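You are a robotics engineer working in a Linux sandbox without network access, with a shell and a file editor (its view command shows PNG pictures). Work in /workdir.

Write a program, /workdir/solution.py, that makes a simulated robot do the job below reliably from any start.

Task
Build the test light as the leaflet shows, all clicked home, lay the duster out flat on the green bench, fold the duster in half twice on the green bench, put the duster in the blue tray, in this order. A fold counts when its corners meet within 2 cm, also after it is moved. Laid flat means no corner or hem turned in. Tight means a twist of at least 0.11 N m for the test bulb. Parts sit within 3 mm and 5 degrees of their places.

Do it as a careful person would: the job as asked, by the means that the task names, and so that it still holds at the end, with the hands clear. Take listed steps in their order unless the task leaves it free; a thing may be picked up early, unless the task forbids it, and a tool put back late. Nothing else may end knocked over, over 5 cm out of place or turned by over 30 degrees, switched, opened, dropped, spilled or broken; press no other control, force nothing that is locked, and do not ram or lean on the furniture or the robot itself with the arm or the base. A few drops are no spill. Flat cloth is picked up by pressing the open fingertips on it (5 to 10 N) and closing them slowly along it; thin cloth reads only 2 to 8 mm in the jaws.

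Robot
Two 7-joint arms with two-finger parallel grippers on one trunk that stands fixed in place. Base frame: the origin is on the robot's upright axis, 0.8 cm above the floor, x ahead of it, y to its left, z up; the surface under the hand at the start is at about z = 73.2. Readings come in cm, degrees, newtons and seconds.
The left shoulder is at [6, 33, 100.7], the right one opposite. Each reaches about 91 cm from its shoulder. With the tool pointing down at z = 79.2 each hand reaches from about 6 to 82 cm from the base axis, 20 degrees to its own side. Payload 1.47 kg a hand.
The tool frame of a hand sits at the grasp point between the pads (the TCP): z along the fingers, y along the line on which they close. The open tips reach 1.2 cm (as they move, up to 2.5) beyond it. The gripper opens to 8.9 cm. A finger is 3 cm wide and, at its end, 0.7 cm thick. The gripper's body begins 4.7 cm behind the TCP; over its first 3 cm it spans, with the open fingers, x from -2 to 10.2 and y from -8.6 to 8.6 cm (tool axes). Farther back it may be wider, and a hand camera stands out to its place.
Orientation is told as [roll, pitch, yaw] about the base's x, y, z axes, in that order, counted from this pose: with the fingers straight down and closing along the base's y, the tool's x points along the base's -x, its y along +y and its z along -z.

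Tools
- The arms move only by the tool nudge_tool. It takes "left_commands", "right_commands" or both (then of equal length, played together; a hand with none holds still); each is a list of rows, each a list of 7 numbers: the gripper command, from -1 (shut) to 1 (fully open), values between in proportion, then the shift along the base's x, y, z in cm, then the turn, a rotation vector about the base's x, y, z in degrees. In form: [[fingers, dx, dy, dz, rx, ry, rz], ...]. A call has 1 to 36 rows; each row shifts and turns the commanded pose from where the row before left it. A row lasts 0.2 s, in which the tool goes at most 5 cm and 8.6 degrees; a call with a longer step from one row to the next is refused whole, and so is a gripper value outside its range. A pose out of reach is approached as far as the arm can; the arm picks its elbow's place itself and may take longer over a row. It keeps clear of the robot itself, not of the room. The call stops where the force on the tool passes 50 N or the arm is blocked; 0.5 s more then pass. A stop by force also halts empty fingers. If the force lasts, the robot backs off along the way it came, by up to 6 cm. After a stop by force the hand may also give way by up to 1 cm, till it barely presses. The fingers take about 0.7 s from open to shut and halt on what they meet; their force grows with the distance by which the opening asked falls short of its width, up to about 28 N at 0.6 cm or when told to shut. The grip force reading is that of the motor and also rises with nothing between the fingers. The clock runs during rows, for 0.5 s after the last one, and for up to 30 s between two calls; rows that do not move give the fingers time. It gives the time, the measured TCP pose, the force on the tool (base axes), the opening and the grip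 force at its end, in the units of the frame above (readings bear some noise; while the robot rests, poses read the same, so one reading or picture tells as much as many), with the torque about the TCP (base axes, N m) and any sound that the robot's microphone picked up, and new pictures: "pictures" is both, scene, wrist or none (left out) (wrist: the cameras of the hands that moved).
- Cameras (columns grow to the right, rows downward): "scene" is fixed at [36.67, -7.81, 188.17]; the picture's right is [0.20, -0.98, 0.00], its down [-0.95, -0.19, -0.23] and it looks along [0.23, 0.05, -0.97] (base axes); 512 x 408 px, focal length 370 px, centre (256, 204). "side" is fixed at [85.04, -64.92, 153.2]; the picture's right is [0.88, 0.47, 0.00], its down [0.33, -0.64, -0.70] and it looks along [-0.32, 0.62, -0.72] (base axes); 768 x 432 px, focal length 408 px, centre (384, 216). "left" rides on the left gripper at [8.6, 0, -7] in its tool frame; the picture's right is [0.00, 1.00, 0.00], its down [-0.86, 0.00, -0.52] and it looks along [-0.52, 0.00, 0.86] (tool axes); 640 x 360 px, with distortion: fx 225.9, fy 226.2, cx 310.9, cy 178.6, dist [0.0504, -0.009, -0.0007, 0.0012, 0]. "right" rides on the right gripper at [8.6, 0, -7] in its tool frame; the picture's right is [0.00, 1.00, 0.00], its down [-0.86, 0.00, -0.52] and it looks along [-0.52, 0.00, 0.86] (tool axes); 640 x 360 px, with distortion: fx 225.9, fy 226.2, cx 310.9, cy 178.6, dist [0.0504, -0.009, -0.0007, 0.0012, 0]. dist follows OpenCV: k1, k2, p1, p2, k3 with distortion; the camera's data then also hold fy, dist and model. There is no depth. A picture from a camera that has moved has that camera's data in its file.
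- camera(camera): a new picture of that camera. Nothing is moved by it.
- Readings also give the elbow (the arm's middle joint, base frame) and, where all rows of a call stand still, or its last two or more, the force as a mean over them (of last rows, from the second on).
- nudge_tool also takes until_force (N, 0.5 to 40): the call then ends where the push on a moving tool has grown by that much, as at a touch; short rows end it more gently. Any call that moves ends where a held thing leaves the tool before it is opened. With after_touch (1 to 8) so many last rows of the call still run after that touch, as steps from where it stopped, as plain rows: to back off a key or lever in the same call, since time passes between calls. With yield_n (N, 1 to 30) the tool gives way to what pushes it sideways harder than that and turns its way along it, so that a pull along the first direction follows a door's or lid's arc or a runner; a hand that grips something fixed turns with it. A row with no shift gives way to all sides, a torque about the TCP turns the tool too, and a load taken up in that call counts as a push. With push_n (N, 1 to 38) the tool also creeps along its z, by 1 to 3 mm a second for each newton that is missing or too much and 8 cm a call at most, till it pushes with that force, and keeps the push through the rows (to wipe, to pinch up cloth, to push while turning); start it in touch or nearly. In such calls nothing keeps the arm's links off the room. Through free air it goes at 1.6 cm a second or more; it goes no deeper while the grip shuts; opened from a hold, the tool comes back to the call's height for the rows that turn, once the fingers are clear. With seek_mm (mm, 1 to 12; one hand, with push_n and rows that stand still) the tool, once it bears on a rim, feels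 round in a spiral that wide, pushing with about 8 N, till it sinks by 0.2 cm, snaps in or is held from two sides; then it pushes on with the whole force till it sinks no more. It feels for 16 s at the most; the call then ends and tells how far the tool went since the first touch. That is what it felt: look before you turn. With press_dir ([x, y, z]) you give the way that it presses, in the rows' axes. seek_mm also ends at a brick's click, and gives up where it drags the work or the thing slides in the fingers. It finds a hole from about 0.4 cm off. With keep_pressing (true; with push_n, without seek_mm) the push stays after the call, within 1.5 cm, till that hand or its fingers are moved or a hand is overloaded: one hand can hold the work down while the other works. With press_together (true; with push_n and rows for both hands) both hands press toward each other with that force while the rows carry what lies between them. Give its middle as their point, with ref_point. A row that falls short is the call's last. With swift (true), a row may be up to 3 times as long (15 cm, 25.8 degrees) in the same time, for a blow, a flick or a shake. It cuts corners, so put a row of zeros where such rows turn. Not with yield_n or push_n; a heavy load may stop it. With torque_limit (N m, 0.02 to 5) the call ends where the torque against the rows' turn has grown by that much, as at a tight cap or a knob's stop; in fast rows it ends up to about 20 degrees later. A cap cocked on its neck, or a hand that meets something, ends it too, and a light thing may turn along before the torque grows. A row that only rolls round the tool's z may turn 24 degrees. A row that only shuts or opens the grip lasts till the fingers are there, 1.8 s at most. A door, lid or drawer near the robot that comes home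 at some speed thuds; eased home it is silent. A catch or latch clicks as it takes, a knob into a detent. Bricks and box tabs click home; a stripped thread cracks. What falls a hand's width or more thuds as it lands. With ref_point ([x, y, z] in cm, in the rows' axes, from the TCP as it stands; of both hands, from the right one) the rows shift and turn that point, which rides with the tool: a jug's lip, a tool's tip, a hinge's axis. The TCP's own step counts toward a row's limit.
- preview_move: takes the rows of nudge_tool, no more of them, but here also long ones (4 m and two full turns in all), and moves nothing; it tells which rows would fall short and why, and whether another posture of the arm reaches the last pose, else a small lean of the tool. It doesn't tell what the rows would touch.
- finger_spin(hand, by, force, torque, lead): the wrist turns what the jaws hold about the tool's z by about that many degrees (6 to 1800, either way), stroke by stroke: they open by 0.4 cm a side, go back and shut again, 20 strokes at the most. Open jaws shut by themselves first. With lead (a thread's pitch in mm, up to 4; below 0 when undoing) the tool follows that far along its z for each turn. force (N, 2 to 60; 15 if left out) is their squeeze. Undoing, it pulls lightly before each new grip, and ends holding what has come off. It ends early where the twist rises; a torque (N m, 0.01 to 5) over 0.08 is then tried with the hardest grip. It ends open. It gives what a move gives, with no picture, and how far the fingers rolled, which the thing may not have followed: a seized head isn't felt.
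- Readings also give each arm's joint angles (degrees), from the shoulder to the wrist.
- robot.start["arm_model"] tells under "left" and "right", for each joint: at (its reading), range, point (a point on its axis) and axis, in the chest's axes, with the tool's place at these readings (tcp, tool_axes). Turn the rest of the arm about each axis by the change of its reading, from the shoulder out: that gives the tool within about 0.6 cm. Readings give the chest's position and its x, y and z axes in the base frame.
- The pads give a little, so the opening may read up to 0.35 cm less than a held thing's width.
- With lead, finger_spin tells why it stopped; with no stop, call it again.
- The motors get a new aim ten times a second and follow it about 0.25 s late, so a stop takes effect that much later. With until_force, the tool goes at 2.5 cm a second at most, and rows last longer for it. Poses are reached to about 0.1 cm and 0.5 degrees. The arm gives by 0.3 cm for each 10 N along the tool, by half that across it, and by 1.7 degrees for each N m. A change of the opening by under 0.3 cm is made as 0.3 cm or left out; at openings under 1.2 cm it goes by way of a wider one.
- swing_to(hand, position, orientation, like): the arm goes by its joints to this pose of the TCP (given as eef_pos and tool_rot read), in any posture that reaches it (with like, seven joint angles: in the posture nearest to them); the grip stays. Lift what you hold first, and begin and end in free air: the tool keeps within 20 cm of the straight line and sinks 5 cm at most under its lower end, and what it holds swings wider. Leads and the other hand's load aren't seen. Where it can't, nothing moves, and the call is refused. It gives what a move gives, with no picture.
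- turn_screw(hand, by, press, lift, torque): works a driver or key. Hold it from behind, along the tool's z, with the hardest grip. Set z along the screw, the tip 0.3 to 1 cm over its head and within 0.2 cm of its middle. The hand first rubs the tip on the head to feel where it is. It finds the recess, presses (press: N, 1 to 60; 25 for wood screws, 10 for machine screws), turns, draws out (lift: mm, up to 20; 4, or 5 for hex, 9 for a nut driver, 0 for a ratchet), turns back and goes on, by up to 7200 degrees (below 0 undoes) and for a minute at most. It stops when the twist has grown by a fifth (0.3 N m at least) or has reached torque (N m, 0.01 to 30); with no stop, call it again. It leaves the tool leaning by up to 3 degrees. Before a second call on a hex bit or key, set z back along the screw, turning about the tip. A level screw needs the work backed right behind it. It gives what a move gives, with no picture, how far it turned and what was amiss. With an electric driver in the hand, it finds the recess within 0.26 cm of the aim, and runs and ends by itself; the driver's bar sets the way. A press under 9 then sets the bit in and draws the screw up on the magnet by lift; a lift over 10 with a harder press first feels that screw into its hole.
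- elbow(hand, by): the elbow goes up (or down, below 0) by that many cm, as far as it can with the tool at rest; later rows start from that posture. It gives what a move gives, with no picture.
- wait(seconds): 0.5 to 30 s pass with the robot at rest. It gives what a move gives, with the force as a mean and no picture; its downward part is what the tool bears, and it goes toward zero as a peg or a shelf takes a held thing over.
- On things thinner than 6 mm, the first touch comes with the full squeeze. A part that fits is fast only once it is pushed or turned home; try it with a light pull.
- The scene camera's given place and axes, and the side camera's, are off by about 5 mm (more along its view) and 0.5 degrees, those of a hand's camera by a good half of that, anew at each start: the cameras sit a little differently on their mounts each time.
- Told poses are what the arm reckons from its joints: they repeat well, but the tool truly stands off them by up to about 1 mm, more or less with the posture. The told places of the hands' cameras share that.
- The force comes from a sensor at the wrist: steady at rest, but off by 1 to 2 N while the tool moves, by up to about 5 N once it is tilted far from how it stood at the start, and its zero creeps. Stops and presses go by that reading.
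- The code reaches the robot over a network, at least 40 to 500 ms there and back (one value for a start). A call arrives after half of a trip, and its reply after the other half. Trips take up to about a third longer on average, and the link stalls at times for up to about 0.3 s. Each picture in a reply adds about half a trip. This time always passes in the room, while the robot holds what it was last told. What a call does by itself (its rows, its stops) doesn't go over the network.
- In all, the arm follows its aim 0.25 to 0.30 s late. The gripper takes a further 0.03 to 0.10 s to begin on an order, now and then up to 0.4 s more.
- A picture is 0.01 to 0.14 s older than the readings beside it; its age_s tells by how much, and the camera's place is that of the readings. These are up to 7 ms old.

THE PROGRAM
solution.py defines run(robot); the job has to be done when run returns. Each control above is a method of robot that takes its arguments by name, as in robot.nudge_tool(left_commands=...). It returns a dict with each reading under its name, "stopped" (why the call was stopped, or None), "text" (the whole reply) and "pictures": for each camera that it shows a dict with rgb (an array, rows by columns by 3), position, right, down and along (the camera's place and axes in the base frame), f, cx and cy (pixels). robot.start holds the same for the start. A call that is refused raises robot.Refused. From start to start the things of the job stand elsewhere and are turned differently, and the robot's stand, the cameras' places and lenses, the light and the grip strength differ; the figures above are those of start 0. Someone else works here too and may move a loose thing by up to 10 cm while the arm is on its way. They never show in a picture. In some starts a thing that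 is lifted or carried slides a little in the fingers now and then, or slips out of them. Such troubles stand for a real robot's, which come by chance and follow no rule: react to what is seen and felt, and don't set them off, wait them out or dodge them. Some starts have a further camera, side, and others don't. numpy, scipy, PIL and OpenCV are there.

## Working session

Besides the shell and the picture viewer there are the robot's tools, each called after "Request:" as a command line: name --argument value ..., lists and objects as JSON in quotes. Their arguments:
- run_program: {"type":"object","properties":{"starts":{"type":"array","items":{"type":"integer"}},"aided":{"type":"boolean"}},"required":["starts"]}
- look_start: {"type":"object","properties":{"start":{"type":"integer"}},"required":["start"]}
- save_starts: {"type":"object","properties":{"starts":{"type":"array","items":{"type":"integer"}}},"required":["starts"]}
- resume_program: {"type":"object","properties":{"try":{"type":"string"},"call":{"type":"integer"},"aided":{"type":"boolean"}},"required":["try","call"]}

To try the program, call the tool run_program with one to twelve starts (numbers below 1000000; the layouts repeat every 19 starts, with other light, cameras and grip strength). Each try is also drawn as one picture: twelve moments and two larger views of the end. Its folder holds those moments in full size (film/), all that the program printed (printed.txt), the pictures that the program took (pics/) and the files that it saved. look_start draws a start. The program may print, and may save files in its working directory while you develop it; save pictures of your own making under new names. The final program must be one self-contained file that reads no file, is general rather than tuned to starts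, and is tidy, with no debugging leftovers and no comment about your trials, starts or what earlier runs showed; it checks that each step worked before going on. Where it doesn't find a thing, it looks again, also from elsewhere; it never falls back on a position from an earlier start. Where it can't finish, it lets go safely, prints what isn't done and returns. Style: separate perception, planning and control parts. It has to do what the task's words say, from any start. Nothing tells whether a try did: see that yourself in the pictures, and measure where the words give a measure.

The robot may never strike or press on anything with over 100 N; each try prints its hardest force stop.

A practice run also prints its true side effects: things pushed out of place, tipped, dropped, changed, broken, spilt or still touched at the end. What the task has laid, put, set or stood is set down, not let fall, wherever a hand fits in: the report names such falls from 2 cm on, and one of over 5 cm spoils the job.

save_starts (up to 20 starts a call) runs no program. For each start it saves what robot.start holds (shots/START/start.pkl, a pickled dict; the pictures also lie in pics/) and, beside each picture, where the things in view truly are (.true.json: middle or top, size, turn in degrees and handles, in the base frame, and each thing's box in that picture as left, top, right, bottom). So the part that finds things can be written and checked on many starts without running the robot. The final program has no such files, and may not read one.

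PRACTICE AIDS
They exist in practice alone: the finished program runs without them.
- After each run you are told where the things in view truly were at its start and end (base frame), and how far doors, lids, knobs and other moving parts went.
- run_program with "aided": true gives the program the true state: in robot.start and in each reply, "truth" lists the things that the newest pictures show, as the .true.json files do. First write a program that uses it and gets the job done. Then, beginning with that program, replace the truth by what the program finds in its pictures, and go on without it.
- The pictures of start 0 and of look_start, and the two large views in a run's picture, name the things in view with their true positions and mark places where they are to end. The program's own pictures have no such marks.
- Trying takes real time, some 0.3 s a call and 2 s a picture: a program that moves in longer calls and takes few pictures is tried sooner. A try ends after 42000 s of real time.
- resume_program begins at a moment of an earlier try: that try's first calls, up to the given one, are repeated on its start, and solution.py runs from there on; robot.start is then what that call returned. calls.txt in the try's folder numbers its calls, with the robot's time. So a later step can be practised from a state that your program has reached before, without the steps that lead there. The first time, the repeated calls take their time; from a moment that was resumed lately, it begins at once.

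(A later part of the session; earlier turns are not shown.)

```bash
cd /workdir && cat > /tmp/e.py <<'E'
import sys; sys.path.insert(0,'dev')
from ed import *
sub('55',"    LANDING_LEANS = (18, 30), (32, 30), (11, 30), (5, 30), (14, 24), (5, 24), (11, 18), (32, 18), (7, 12), (4, 6)",
"""    LANDING_STYLES = ((18, 30, 0), (32, 30, 0), (11, 30, 0), (14, 24, 0), (14, 24, 12), (14, 24, -12),
                      (11, 18, 0), (32, 18, 0), (11, 18, 12), (11, 18, -12), (7, 12, 0), (4, 6, 0))""")
sub('55',"def poses(self, hem, along, stations, way_up=1, dipping=0, toe=0):","def poses(self, hem, along, stations, way_up=1, rolls=(), toe=0):")
sub('55',"[self.roll] * dipping + [self.last_roll] * len(runs)","[*rolls] + [self.last_roll] * len(runs)")
sub('55',"for station in onward)], dipping=4)","for station in onward)], rolls=[self.roll] * 4)")
block('55',"    def landing(self, hem, along, way_up, early_lean","    def pressing",'''    def landing(self, hem, along, way_up, early_lean, lean, roll, toe, approach):
        """The poses that come through the runs and heights, lay the hem down and slip out from under it."""
        runs, heights = (8.3, 4.3, 2.3, 2.1, 0.9, -1.8, -1.1), (8.8, 5, 2.5, 1, 1, 1, 7)
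        stations = zip(runs, heights, [0.8 * lean] + [lean] * 5 + [0.7 * lean], self.RELEASE)
        rolls = self.last_roll + np.repeat((0, roll), (len(approach), len(runs)))
        return self.poses(hem, along, [*((*station, early_lean, 0) for station in approach), *stations], way_up, rolls, toe * way_up)

    def landings(self, hem, along, way_up, approach=()):
        """Landings that differ in lean, roll and toe, and their costs. A hem that is to fall to the back can do without toe."""
        styles = [(*style, toe) for style in self.LANDING_STYLES for toe in {self.toe, 0}]
        costs = [(not 0.5 * lean < early < lean) + (30 - lean) ** 2 / 40 + abs(roll) / 12 + (toe != self.toe) * (15 if way_up > 0 else 1)
                 for early, lean, roll, toe in styles]
        return [self.landing(hem, along, way_up, *style, approach) for style in styles], np.array(costs)

''')
E
python /tmp/e.py; python - <<'E'
import re
for f in ('dev/fold1.py','dev/st.py','dev/trace.py'):
    s=open(f).read()
    s=s.replace(">%d'%(s.hand",">%d%s'%(s.hand").replace("-p[2,2])))) for s,p","-p[2,2]))),'r'*int(abs(abs(np.degrees(np.arcsin(p[:2,2]@heading(bearing(c.along)+90))))-abs(s.last_roll))>5)) for s,p"); open(f,'w').write(s)
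E
time N=0 ./f1.sh
```

```text
 0 l+-10,0/20,10>24r r+0,0/25,10>30 -12,27 w0 c7 7s
 1 l+0,0/25,10>30 r+17,17/15,10>30 -8,27 w0 c13 9s
 2 l+-10,0/20,0>24r r+0,0/25,10>30 -12,27 w0 c10 9s
 3 l+-10,0/20,10>24 r+0,0/25,10>30 -8,27 w0 c7 9s
 4 l+-10,0/20,10>30 r+0,0/25,10>24 -7,27 w-180 c9 4s
 5 l+-24,0/15,-12>30 r+0,0/25,10>24 -7,27 w-180 c19 5s
 6 l+-17,0/15,10>24r r+0,0/25,10>30 -12,27 w0 c14 10s
 7 l-24,0/15,-12>30 r-10,0/15,10>30 -7,27 w-180 c29 5s
 8 l+-10,0/20,0>24r r+0,0/25,10>30 -12,27 w0 c12 9s
 9 l+0,0/25,10>24r r+0,0/25,10>30 -12,27 w0 c4 6s
10 l+-10,0/20,10>24r r+0,0/25,10>30 -12,27 w0 c7 6s
11 l+-10,0/20,10>30 r+0,0/25,10>24 -7,27 w-180 c6 3s
12 l-24,0/15,-12>30 r-24,0/15,10>30 -7,27 w-180 c25 7s
13 l+-10,0/20,10>24r r+0,0/25,10>30 -12,27 w0 c9 9s
14 l+-17,0/15,10>30 r+0,0/25,10>24 -7,27 w-180 c10 6s
15 l+-10,0/20,10>24r r+0,0/25,10>30 -12,27 w0 c7 6s
16 l+-17,0/15,-12>24r r+0,0/20,10>30 -12,27 w0 c19 23s
17 l+-10,0/20,10>24r r+0,0/25,10>30 -12,27 w0 c8 7s
18 l+-10,0/20,10>30 r+0,0/25,10>24 -7,27 w-180 c6 4s
real	1m18.998s
user	2m24.313s
sys	0m0.208s
```

```bash
cd /workdir && cat dev/v.py && cat dev/x1.py && wc -l src/*.py && cat build.sh
```

```text
LIMIT[0]=700; STOP=9; RESUME={80:'158_start80/c613',77:'158_start77/c693',72:'141_start72/c560'}
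LIMIT[0]=1300
def shot(f,tag,z=8):
    L=f.cell.link; F=f.hand.frame; c=np.mean([h.pose[:3,3] for h in f.lay.hands],0)-[0,0,z]; ims=[]
    for cam in ('side','left'):
        try: p=L.robot.camera(camera=cam)['pictures'][cam]; _N[0]+=1
        except L.robot.Refused: _N[0]+=1; ims.append(np.zeros((200,200,3),np.uint8)); continue
        v=View(p,inverse(F)@View.told_pose(p)); n=140 if cam=='side' else 330
        ims.append(cv2.resize(cv2.getRectSubPix(v.rgb[...,::-1].copy(),(n,n),tuple(v.project(c)) if cam=='side' else (311,170)),(200,200),interpolation=cv2.INTER_AREA))
    cv2.imwrite('shot%03d_%s.png'%(_N[0],tag),np.hstack(ims))
class Done(Exception): pass
STOP=9
_l=Folder.look
def look(f):
    d=_l(f); G=gaps(f.hand.frame)
    if len(f.folds)>=STOP or f.folds and not is_folded(d,f.folds): raise Done
    return d
Folder.look=look
RESUME=None
def vary(k): pass
def run(robot):
    try:
        vary(start_id())
        if robot.start['clock']>1:
            c=load_state(robot,'/workdir/runs/'+RESUME[start_id()]+'.state'); f=Folder.__new__(Folder); f.cell,f.scene,f.hand=c,c.scene,c.left; f.misses=0; f.is_hem_bent=False; f.__dict__.update(c.folder)
            f.finish()
        else: c=Workcell(Link(robot)); c.find_bench(); c.use(c.right); Folder(c).finish()
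    except Done: pass
    except Exception as e: log('EXC',repr(e),[(f.name,f.lineno) for f in traceback.extract_tb(e.__traceback__) if f.name!='g'][-6:])
QUIT=[True]
_lg=Hand.let_go
def lg(h):
    if QUIT[0]: raise Done
    _lg(h)
Hand.let_go=lg
   119 src/00_head.py
   178 src/10_models.py
   124 src/20_view.py
    65 src/24_board.py
    90 src/26_parts.py
    99 src/28_bench.py
    80 src/30_cloth.py
    62 src/40_arm.py
   164 src/45_space.py
   219 src/50_grasp.py
   267 src/55_fold.py
   267 src/60_hand.py
    97 src/70_cell.py
   267 src/75_build.py
   200 src/80_duster.py
    26 src/90_run.py
  2324 total
#!/bin/bash
cd /workdir
if [ $# -eq 0 ]; then cat src/*.py > solution.py; else cat src/*.py dev/hooks.py "$@" > solution.py; fi
cat src/*.py dev/hooks.py > dev/lib.py
python -m py_compile solution.py
```

```bash
cd /workdir && cat src/55_fold.py
```

```text
def cloth_poses(space, hand, tips, attitudes, opening, margin=0.5):
    """The easiest poses that bring the fingertips' lowest edge through the points, or None, and their cost.

    `attitudes` offers an azimuth, a lean and a cost for the whole way.
    Off the surface, the hand leans along its arm where that eases its reach.
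    """
    best, lowest, easings = None, np.inf, np.array([0, 8, -8, 16, -16, 26, -26, 38, -38])
    leans = easings[:, None, None] * heading(hand.outward(tips)) * (tips[:, 2:] > 1)
    for azimuth, lean, cost in sorted(attitudes, key=lambda offer: offer[2]):
        if cost >= lowest:
            break
        rotations = np.array([[attitude(azimuth, lean + more) for more in row] for row in leans])
        to_middle = UP * np.abs(rotations[..., 2, :1]) + at_height(lean / max(length(lean), 12), 0)
        poses, chosen = tips_at(tips + PAD_HALF_WIDTH * to_middle, rotations, opening), []
        costs = space.strain(hand, poses.reshape(-1, 4, 4)).reshape(poses.shape[:2]) / 2 + np.abs(easings)[:, None] / 24
        for station in range(len(tips)) if cost + costs.min(0).sum() < lowest else ():
            choice, effort = space.cheapest(poses[:, station, None], costs[:, station], opening, margin, 1.2, lowest - cost)
            if choice is None:
                break
            chosen, cost = chosen + [poses[choice, station]], cost + effort
        if len(chosen) == len(tips):
            best, lowest = np.array(chosen), cost
    return best, lowest


def plan_tug(space, hand, duster, way, goal):
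    """Poses that press on the duster's corner that points that way, and drag it to the goal or as near as is clear."""
    liking = duster.points @ unit(way) + 10 * duster.sharpness
    for _ in range(6):
        index = np.argmax(liking)
        start = duster.points[index] + 1.4 * duster.inward[index]
        liking[length(duster.points - start) < 2.5] = -np.inf
        outward = heading(hand.outward(start))
        attitudes = [(bearing(goal - start) + flip + angle, outward * lean, abs(angle) / 30 + abs(lean) / 8)
                     for flip in (0, 180) for angle in (0, 30, -30, 60, -60, 90) for lean in (0, 12, -12, 24, -24, 36)]
        for share in (1, 0.9, 0.8, 0.6):
            way_along = np.linspace(start, start + share * (goal - start), 6)
            tips = at_height(way_along[[0, *range(6), -1]], [7] + [PRESS_HEIGHT] * 6 + [7])
            poses, _ = cloth_poses(space, hand, tips, attitudes, TUG_OPENING, margin=0.8)
            if poses is not None:
                return poses[[0, 1, -2, -1]]
    raise Mishap("there is no room to drag it")


def plan_turn(space, hand, middle, places, angle):
    """Poses that press on the duster's middle and slide it through the places. They turn it by the angle on the first leg."""
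    tips = at_height([middle, middle, *places, places[-1]], [7] + [PRESS_HEIGHT] * (len(places) + 1) + [7])
    offers = [tips_at(tips, np.array([attitude(azimuth) for azimuth in azimuths]), TURN_OPENING)
              for azimuths in np.arange(0, 360, 20)[:, None] + angle * (np.arange(len(tips)) > 1)
              if keeps_off_stops(hand, tips, azimuths)]
    choice, _ = space.best(hand, offers, np.zeros(len(offers)), TURN_OPENING, 0.5)
    if choice is None:
        raise Mishap("there is no room to turn it")
    return offers[choice]


def keeps_off_stops(hand, places, azimuths):
    """Whether the wrist can follow the azimuths through the places without unwinding."""
    return np.ptp(np.round((azimuths - hand.outward(places)) / 360)) == 0


def easiest(plans):
    return min(filter(None, plans), key=lambda plan: plan.cost, default=None)


@dataclass
class Scoop:
    """How a hand takes a hem that juts over the bench's front edge, `aside` of its middle, with the camera `facing` left or right.

    The lower finger dips below the edge, meets the hem and turns it up, so that the fingers take all layers by their faces.
    To spare its arm, the hand may dip with a `roll` to the left, and shut with another roll and less of a `lean`.
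    Two hands `toe` the hem the way that it is to fall, or its slack middle may flop back.
    """

    hand: object
    overhang: float
    aside: float
    facing: int
    roll: float
    last_roll: float
    lean: float
    last_lean: float
    toe: float = 0

    OPENINGS, RELEASE = (8.8, 8.8, 8.8, 8.8, 2.6, 1.3, 0, 0), (0, 0, 0, 0, 1.3, 4.2, 4.2)
    LANDING_STYLES = ((18, 30, 0), (32, 30, 0), (11, 30, 0), (14, 24, 0), (14, 24, 12), (14, 24, -12),
                      (11, 18, 0), (32, 18, 0), (11, 18, 12), (11, 18, -12), (7, 12, 0), (4, 6, 0))

    def __post_init__(self):
        self.cost = (self.roll ** 2 + self.last_roll ** 2 / 2) / 100 + (25 - self.lean) / 3 + (10 - self.last_lean) / 8

    def poses(self, hem, along, stations, way_up=1, rolls=(), toe=0):
        """The tool poses for stations: the lower fingertip's run from the hem along the duster, its height, lean and opening."""
        runs, heights, leans, openings = np.transpose(stations)[..., None]
        left, rolls = way_up * heading(bearing(along) + 90), [*rolls] + [self.last_roll] * len(runs)
        rotations = np.array([turn(at_height(-way_up * lean * left, 0)) @ attitude(bearing(self.facing * left) + toe, roll * left)
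                              for lean, roll in zip(leans, rolls)])
        across = rotations[:, :, 1] * np.sign(rotations[0, :2, 1] @ along)
        tips = hem + at_height(runs * along + self.aside * left, 0) + heights * UP
        return tips_at(tips + across * openings / 2, rotations, openings)

    def taking(self, hem, along, onward=()):
        """The poses that take the hem and go on through the runs and heights."""
        dip = min(FULL_OPENING * heading(self.lean)[1] - PAD_HALF_WIDTH * abs(heading(self.roll)[1]) - 0.35, 2.3)
        edge = self.overhang - 0.3
        low = min(dip * heading(self.lean)[1], edge) - 0.3
        runs = -0.8, low, edge, edge + 0.3, 2.65, 2.9, 3.4, 3.5
        heights = 1.6, -dip, min(1.4 * (edge - low) - dip, 1), 1.3, 1.3, 1.3, 1.3, 1.4
        stations = zip(runs, heights, [max(self.last_lean, 0), self.lean, self.lean, 14, *[self.last_lean] * 4], self.OPENINGS)
        return self.poses(hem, along, [*stations, *((*station, min(self.last_lean, 0), 0) for station in onward)], rolls=[self.roll] * 4)

    def landing(self, hem, along, way_up, early_lean, lean, roll, toe, approach):
        """The poses that come through the runs and heights, lay the hem down and slip out from under it."""
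        runs, heights = (8.3, 4.3, 2.3, 2.1, 0.9, -1.8, -1.1), (8.8, 5, 2.5, 1, 1, 1, 7)
        stations = zip(runs, heights, [0.8 * lean] + [lean] * 5 + [0.7 * lean], self.RELEASE)
        rolls = self.last_roll + np.repeat((0, roll), (len(approach), len(runs)))
        return self.poses(hem, along, [*((*station, early_lean, 0) for station in approach), *stations], way_up, rolls, toe * way_up)

    def landings(self, hem, along, way_up, approach=()):
        """Landings that differ in lean, roll and toe, and their costs. A hem that is to fall to the back can do without toe."""
        styles = [(*style, toe) for style in self.LANDING_STYLES for toe in {self.toe, 0}]
        costs = [(not 0.5 * lean < early < lean) + (30 - lean) ** 2 / 40 + abs(roll) / 12 + (toe != self.toe) * (15 if way_up > 0 else 1)
                 for early, lean, roll, toe in styles]
        return [self.landing(hem, along, way_up, *style, approach) for style in styles], np.array(costs)

    def pressing(self, hem, along):
        """The pose in which the fingertips are about to press on the duster beside its hem."""
        lean = min(self.last_lean, 0)
        return self.poses(hem, along, [(self.overhang + 1.3, PRESS_HEIGHT - 2.2 * heading(lean)[1], lean, TUG_OPENING)])[0]


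def keep_apart(scoops):
    """Whether two hands keep clear of each other while they take a hem."""
    lefts, rights = (scoop.taking((0, 0, 0), BACK)[3::4] for scoop in scoops)
    return all(Space(apply(left, GRIPPER_SKIN), np.inf).clearance([right], 0)[0] > 0.5 for left, right in zip(lefts, rights))


@dataclass
class Carry:
    """How the hands take a hem, their way from there, and how they lay the duster down. Each station has a pose for each hand."""

    scoops: list
    taking: np.ndarray
    way: np.ndarray
    landing: np.ndarray
    start: np.ndarray
    hem: np.ndarray
    along: np.ndarray
    way_up: int
    cost: float


class FoldPlanner:
    """Plans the carries that begin at the bench's front edge, where the arms' stands are in the way."""

    def __init__(self, scene, hands):
        self.scene, self.hands, self.edge, self.spaces = scene, hands, scene.low[0], {}
        for hand in hands:
            arms = [apply(inverse(hand.frame), (STAND if other is hand else OTHER_ARM) + other.arm.shoulder) for other in hands]
            self.spaces[hand] = scene.space(more=arms)
            self.spaces[hand].straight_wrist_cost = 4

    def room(self, middle, sides):
        """How far a duster with these sides lies from the nearest obstacle."""
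        body = grid(middle - np.divide(sides, 2), middle + np.divide(sides, 2), 1)
        return self.spaces[self.hands[0]].tree.query(at_height(body, 0.5))[0].min()

    def scoops(self, hand, hem, aside=0):
        """The easiest ways for the hand to take a hem whose middle is there: one for each facing and roll."""
        is_far = abs(hem[1] + aside - hand.shoulder[1]) > 50
        ways = itertools.product((1, -1), (0, 10, -10, 17, -17, 24, -24, 30, -30), (25, 20, 15), (10, 0, -12))
        offers = [Scoop(hand, self.edge - hem[0], aside, facing, roll, roll * is_far, *leans) for facing, roll, *leans in ways]
        space, takings, found = self.spaces[hand], np.array([offer.taking(at_height(hem, 0), BACK) for offer in offers]), set()
        poses, which = np.unique(takings.reshape(-1, 4, 4), axis=0, return_inverse=True)
        costs = space.strain(hand, poses)[which.reshape(len(offers), -1)].max(1) + [offer.cost for offer in offers]
        for index in np.argsort(costs)[:np.isfinite(costs).sum()]:
            kind = offers[index].facing, offers[index].roll
            if kind not in found and space.clearance(takings[index], FULL_OPENING).min() > 0.3:
                found.add(kind)
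                offers[index].cost = costs[index]
                yield offers[index]

    def best(self, hand, options, costs, opening, roomy=0.6, lowest=np.inf):
        """The cheapest of the options that the hand can follow, and its cost."""
        costs = np.where([keeps_off_stops(hand, poses[:, :3, 3], bearing(poses[:, :3, 0])) for poses in options], costs, np.inf)
        choice, cost = self.spaces[hand].best(hand, options, costs, opening, 0.2, roomy, lowest)
        return (options[0], np.inf) if choice is None else (options[choice], cost)

    def carry(self, scoops, start, along, onward, approach, landings, roomy=0.6):
        """The easiest carry, or None. The runs and heights of `onward` and `approach` lead from the scoops to the landing.

        Each landing offers a place for the hem, the direction in which the duster lies from there, its way up and a cost.
        """
        start, best = at_height(start, 0), None
        rises = [scoop.taking(start, along, onward) for scoop in scoops]
        effort = sum(self.best(scoop.hand, [rise], scoop.cost, FULL_OPENING)[1] for scoop, rise in zip(scoops, rises))
        for hem, way, way_up, cost in sorted(landings, key=lambda landing: landing[3]):
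            paths, cost, lowest = [], cost + effort + 1 - way_up * way @ along, best.cost if best else np.inf
            for scoop, rise in zip(scoops, rises):
                if cost < lowest:
                    falls, costs = scoop.landings(hem, way, way_up, approach)
                    options = [np.concatenate([scoop.hand.way(rise[-1], fall[0], 9, 48)[11:-1:12], fall]) for fall in falls]
                    fall, cost = self.best(scoop.hand, options, cost + costs, Scoop.RELEASE[-1], roomy, lowest)
                    paths.append(np.concatenate([rise, fall[3:]]))
            if cost < lowest:
                legs = np.split(np.stack(paths, 1), [len(Scoop.OPENINGS), -len(Scoop.RELEASE)])
                best = Carry(scoops, *legs, start, hem[:2], way, way_up, cost)
        return best

    def landing(self, carry, offsets):
        """The landing with as much of each hand's offset as keeps it clear."""
        shares, paths = np.array([1, 0.75, 0.5, 0]), []
        for scoop, offset in zip(carry.scoops, offsets):
            options, costs = zip(*(scoop.landings(at_height(carry.hem + share * offset, 0), carry.along, carry.way_up) for share in shares))
            costs = costs + 20 * (1 - shares[:, None]) * length(offset)
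            paths.append(self.best(scoop.hand, np.concatenate(options), costs.ravel(), Scoop.RELEASE[-1])[0])
        return np.stack(paths, 1)

    def first_fold(self, width, overhang):
        """Both hands let the duster hang from its near corners, lay its lower half down and bring their hem back over it."""
        limits = BOARD_SIZE[1] / 2 + width / 2 + 0.8, apply(self.scene.tray, TRAY)[:, 1].min() - width / 2 - 0.8
        hang, landings, carries = DUSTER_SIDE - GRIP_DEPTH, [], []
        approach = np.array([(0, 2.8), (0, 1.5), (4, -0.8), (8, -3.7), (15.5, -12.5)]) + (-HEM_RUN, hang)
        for way_up, depth, aside in itertools.product((1, -1), (10, 13, 16, 20, 24, 28), (0, -2, 2)):
            middle = np.array([self.edge + depth + way_up, np.mean(limits) + aside])
            if self.room(middle, (width / 2 + 2, width)) > 0.5:
                hem = at_height(middle - way_up * BACK * width / 4, 0)
                landings.append((hem, way_up * BACK, way_up, depth / 8 + abs(aside) + max(self.edge + 8 - hem[0], 0)))
        for inset, y in itertools.product(CORNER_INSETS, np.linspace(*limits, 3)):
            start, cost = (self.edge - overhang, y), 5 * (inset - CORNER_INSETS[0])
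            if any(carry and carry.cost < cost + 5 for carry in carries):
                break
            pairs = itertools.product(self.scoops(self.hands[0], start, width / 2 - inset),
                                      self.scoops(self.hands[1], start, CORNER_INSETS[0] - width / 2))
            for pair in itertools.islice(filter(keep_apart, sorted(pairs, key=lambda pair: pair[0].cost + pair[1].cost)), 2):
                pair[0].toe, pair[1].toe = -25, 25
                offers = [(*landing[:3], landing[3] + cost) for landing in landings]
                carries.append(self.carry(pair, start, BACK, [(7, 4), (12, 10)], approach, offers, roomy=2))
        return easiest(carries)

    def second_fold(self, ends):
        """One hand takes the strip's near end over to its far end. If that is far off, it draws the strip nearer as it rises."""
        back = unit(ends[0] - ends[1])
        scoops = [scoop for hand in self.hands for scoop in itertools.islice(self.scoops(hand, ends[0]), 2)]
        return easiest(self.carry([scoop], ends[0], -back, [(5.4 - pull / 2, 5), (8.5 - pull, 10), (13.7 - pull, 10.5)], [],
                                  [(at_height(ends[1] + max(pull - 2.3, 0) * back, 0), back, -1, pull ** 2 / 30)])
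                       for scoop in scoops for pull in (0, 6, 10, 14))

    def stow(self, ends, aside):
        """The hand beside the tray lays the folded duster in it with its crease first. Turning it over would shift its layers."""
        hand, tray, size = self.hands[0], self.scene.tray, DUSTER_SIDE / 2
        landings = [(at_height(tray[:2, 3] - (size / 2 - 1.3) * way, TRAY_FLOOR), way, way_up, 8 * (1 - way_up))
                    for way in heading(bearing(tray[:3, 0]) + np.arange(0, 360, 90)) for way_up in (1, -1)]
        return easiest(self.carry([scoop], ends[0], unit(ends[1] - ends[0]), [(5.4, 5), (9, 10), (size, 17)], [(size, 17), (size, 13)],
                                  landings) for scoop in itertools.islice(self.scoops(hand, ends[0], aside), 2))

    def scooping_place(self, plan, size):
        """Where at the front edge the plan is easiest to carry out, for a duster of that length, even if it lies a little aside."""
        ys, costs = np.arange(0, self.scene.tray[1, 3], 2), []
        places = np.stack([np.full_like(ys, self.edge - THICK_OVERHANG - 0.15 + size / 2), ys], 1)
        for place in places:
            is_free = self.room(place, (size, DUSTER_SIDE / 2)) > 0.7
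            carry = is_free and plan(place + np.outer((-size / 2, size / 2), BACK))
            costs.append(carry.cost if carry else 50 if is_free else 100)
        return places[1 + np.argmin(np.convolve(costs + np.abs(ys - ys.mean()) / 8, (1, 3, 1), "valid"))]
```

```bash
cd /workdir && cat src/80_duster.py src/90_run.py
```

```text
class Folder:
    """Lays the duster out flat, folds it twice and puts it in the tray. It looks at the duster before each step."""

    TUGS = np.array([(1, 1), (-1, -1), (1, -1), (-1, 1)])

    def __init__(self, cell):
        self.cell, self.scene, self.hand, self.planner = cell, cell.scene, cell.use(cell.left), None
        self.folds, self.tugs, self.misses, self.is_hem_bent = [], 0, 0, False
        self.survey()
        self.place = self.last_seen = np.array([self.scene.low[0] + 21, (self.scene.tray[1, 3] - 1) / 2])

    def survey(self):
        """Looks over the bench between the board and the wall."""
        views, wall = [], self.scene.high[1]
        for x, y in ((0, 8), (14, 27), (-10, 30), (-3, wall - 15), (8, wall - 20), (-12, wall - 20)):
            try:
                views.append(self.cell.look(self.hand, slab(24, 24, 0, 1) + (x, y, 0), 34))
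                if len(views) > 3:
                    return self.scene.update_duster_side(views)
            except Mishap as mishap:
                print(f"Looking for the tray: {mishap}.")
        raise Failure("the blue tray is nowhere to be seen")

    def find_tray(self):
        """Looks for the tray where it was, and else all over."""
        try:
            self.scene.update_tray([self.cell.look(self.hand, apply(self.scene.tray, TRAY * 1.15), 32)])
        except Mishap:
            self.survey()

    def finish(self):
        for _ in self.cell.rounds(45):
            try:
                duster, self.planner = self.look(), FoldPlanner(self.scene, self.cell.hands)
                while self.folds and not is_folded(duster, self.folds):
                    self.folds.pop()
                if not self.folds and not is_flat(duster, allowance=self.tugs > 11):
                    self.spread(duster)
                elif not self.folds:
                    self.fold_first(duster)
                elif len(self.folds) == 1:
                    self.fold_second(duster)
                else:
                    self.find_tray()
                    if self.is_in_tray(duster.points):
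                        return
                    self.stow(duster)
            except Mishap as mishap:
                print(f"The duster: {mishap}; looking again.")
                for hand in self.cell.hands:
                    hand.let_go()
        raise Failure("the duster won't take its shape")

    def is_in_tray(self, places):
        return np.abs(apply(inverse(self.scene.tray), at_height(places, 0))).max() < TRAY_SIDE / 2

    def level(self):
        """The height of the duster's outline."""
        return 0.15 + 0.2 * len(self.folds) + TRAY_FLOOR * self.is_in_tray(self.last_seen)

    def look(self):
        """The duster's whole outline, from above the place where it should be or else from wherever it is found."""
        hand, side = self.cell.use(self.hand), (34, 30, 19)[len(self.folds)]
        elsewhere = iter([self.place, self.scene.tray[:2, 3], (10, 10), (-10, 10), (15, 40)])
        area, views = slab(side, side, 0, 0) + at_height(self.last_seen, 0), []
        for _ in range(9):
            views.append(self.cell.look(hand, area, 5 + side))
            duster = Outline.find(views, "yellow", self.level(), (self.scene.low[0] - 4, -10), (30, self.scene.high[1]))
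            if not duster:
                area = slab(side, side, 0, 0) + at_height(next(elsewhere, self.place), 0)
            elif len(duster.hidden):
                area = at_height(duster.hidden[::8, None] + 2 * self.TUGS, 0).reshape(-1, 3)
            else:
                self.last_seen = duster.middle
                return duster
        raise Failure("the duster is nowhere to be seen")

    def check_unmoved(self, hand, duster):
        hand.rest()
        if not duster.is_seen_in(hand.view(), "yellow"):
            raise Mishap("it has moved")

    def spread(self, duster):
        """Drags the next corner out; what trails behind it is drawn flat."""
        way = self.TUGS[self.tugs % 4]
        self.tugs += 1
        self.tug(duster, way, self.place + way * (16.5, 13.5))

    def tug(self, duster, way, goal):
        space = self.scene.space()
        self.drag(space, plan_tug(space, self.hand, duster, way, np.maximum(goal, self.scene.low + 1.7)), TUG_OPENING)
        self.last_seen = self.place

    def drag(self, space, poses, opening):
        """Comes down from the first pose, slides through the next ones under a light push, and goes up to the last."""
        self.hand.travel(space, poses[0], opening)
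        Team(self.hand).slide(poses[1:-1, None])
        self.hand.move(raised(self.hand.pose, 2), poses[-1], step=3)

    def fold_first(self, duster):
        """Both hands drag the flat duster to the front edge and lift it. They swing it along briskly, so that its lower end trails."""
        near = duster.corners()[0]
        carry = self.planner.first_fold(length(near[0] - near[1]), THIN_OVERHANG + (0, -0.25, 0.25)[self.misses % 3])
        if not carry:
            raise Mishap("the hands can't reach its corners")
        team, self.cell.parked = Team(*self.cell.hands), []
        presses = [scoop.pressing(at_height(near.mean(0), 0), heading(bearing(near[0] - near[1]) - 90)) for scoop in carry.scoops]
        for hand, pose in zip(team.hands, presses):
            hand.travel(self.scene.space(), raised(pose, 4), TUG_OPENING)
        self.check_unmoved(self.hand, duster)
        team.slide([presses, [scoop.pressing(carry.start, BACK) for scoop in carry.scoops]])
        team.move(raised(team.poses, 2.5))
        team.move(carry.taking[0], opening=FULL_OPENING)
        self.take_hem(team, carry)
        team.move(*carry.way[:-3], step=2.5)
        team.move(*carry.way[-3:-1], step=4.99)
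        team.move(carry.way[-1], step=1.8)
        offsets = self.find_hem(team, carry, DUSTER_SIDE)
        skew = (offsets[0] - offsets[1]) @ carry.along / DUSTER_SIDE
        self.fold_over(team, carry, [offsets.mean(0) + scoop.aside * skew * carry.along for scoop in carry.scoops])

    def fold_second(self, duster):
        lengthwise = duster.axes(self.folds[0])[1]
        carry = self.prepare(duster, self.planner.second_fold, self.handiest([lengthwise, -lengthwise]))
        if carry:
            team = self.pick_up(duster, carry)
            self.fold_over(team, carry, [self.find_hem(team, carry, DUSTER_SIDE / 2).mean(0) + 0.25 * carry.along])

    def stow(self, duster):
        """Carries the duster by a hem, near the four corners so that they stay together."""
        self.planner, way = FoldPlanner(self.scene, self.cell.hands), self.handiest([duster.axes(fold)[0] for fold in self.folds])
        aside = -STOW_ASIDE * np.sign(sum(self.folds) @ duster.axes(way)[1])
        carry = self.prepare(duster, lambda ends: self.planner.stow(ends, aside), way)
        if carry:
            team = self.pick_up(duster, carry)
            self.last_seen = self.scene.tray[:2, 3]
            team.glide(carry.landing, Scoop.RELEASE, 1.4)

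    def handiest(self, ways):
        """The one of the duster's directions that is to point to the back. A hem that was caught badly is turned away."""
        return max(ways, key=lambda way: way[0] - 3 * (self.is_hem_bent and way[0] > 0.8))

    def prepare(self, duster, plan, way):
        """The planned carry, if a hem juts over the front edge and the way points to the back.

        Else the duster is turned where there is room for that, and slid to the edge.
        """
        angle, ends = -bearing(way), duster.ends(way, FOLDED_LENGTHS[len(self.folds) - 1])
        carry = abs(angle) < 5 and -0.4 < self.planner.edge - ends[0, 0] - THICK_OVERHANG < 0.7 and plan(ends)
        if not carry:
            space, place = self.scene.space(), self.planner.scooping_place(plan, length(ends[1] - ends[0]))
            is_close = abs(angle) < 10 and abs(duster.middle[1] - place[1]) < 4
            places = [place] if is_close else [(place[0] + 4, self.place[1]), place + (3, 0), place]
            self.drag(space, plan_turn(space, self.hand, ends.mean(0), places, angle), TURN_OPENING)
            self.folds = [heading(bearing(fold) + angle) for fold in self.folds]
            self.last_seen, self.is_hem_bent = place, False
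        return carry

    def pick_up(self, duster, carry):
        hand = self.cell.use(carry.scoops[0].hand)
        hand.travel(self.scene.space(), carry.taking[0, 0], FULL_OPENING)
        self.check_unmoved(hand, duster)
        self.take_hem(Team(hand), carry)
        Team(hand).move(*carry.way, step=1.8)
        return Team(hand)

    def take_hem(self, team, carry):
        """Scoops the hem up. A grip that misses a layer or bunches the hem is let go, though less readily each time."""
        team.move(carry.taking[1], step=2)
        team.glide(carry.taking[2:], Scoop.OPENINGS[2:], 0.8)
        thin, thick = np.add(GRIP_READINGS[len(self.folds)], self.misses // 2 * np.array([-0.04, 0.1]))
        if not all(max(thin, 0.1) < hand.opening < thick for hand in team.hands):
            self.misses, self.is_hem_bent = self.misses + 1, True
            back = replace(carry, scoops=[replace(scoop, toe=0) for scoop in carry.scoops], hem=carry.start[:2], along=BACK, way_up=1)
            team.glide(self.planner.landing(back, np.zeros((2, 2)))[3:], Scoop.RELEASE[3:], 1.4)
            raise Mishap("its hem wasn't caught well")
        self.misses, self.is_hem_bent = 0, False
        for hand in team.hands:
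            hand.raise_elbow()

    @staticmethod
    def find_hem(team, carry, width):
        """How far the left and the right corner of the hem that is on the bench lie from their planned places."""
        team.hands[0].rest()
        views, offsets = [hand.view() for hand in team.hands], []
        for view, side in zip((views[0], views[-1]), heading(bearing(carry.along) + (90, -90)) * np.sign(carry.along[0])):
            place = carry.hem + side * width / 2
            outline = Outline.find([view], "yellow", 0.15, place - 14, place + 14)
            corner = outline and outline.corner_near(place, side - carry.along)
            if corner is None:
                raise Mishap("it doesn't lie as it should")
            offsets.append(corner - place)
        return np.array(offsets)

    def fold_over(self, team, carry, offsets):
        self.folds.append(carry.along)
        self.last_seen = carry.hem + carry.along * DUSTER_SIDE / 4
        team.glide(self.planner.landing(carry, offsets), Scoop.RELEASE, 1.4)


def do_job(cell, to_do):
    """Works through the job and strikes each finished step off the list."""
    cell.find_bench()
    builder = Builder(cell)
    for part in KIT:
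        builder.fit(part)
        to_do.pop(0)
    builder.check_catches()
    Folder(cell).finish()
    to_do.pop(0)
    builder.check_catches()


def run(robot):
    cell = Workcell(Link(robot))
    to_do = [f"fit the {part.name}" for part in KIT] + ["lay the duster flat, fold it twice and put it in the tray", "check the catches"]
    try:
        do_job(cell, to_do)
    except (Failure, Mishap) as trouble:
        print(f"Stopped because {trouble}. Not done: {'; '.join(to_do)}.")
    for hand in cell.hands if cell.scene else ():
        try:
            hand.let_go()
            cell.park(hand)
        except Mishap as mishap:
            print(f"The {hand.side} hand isn't parked: {mishap}.")
```

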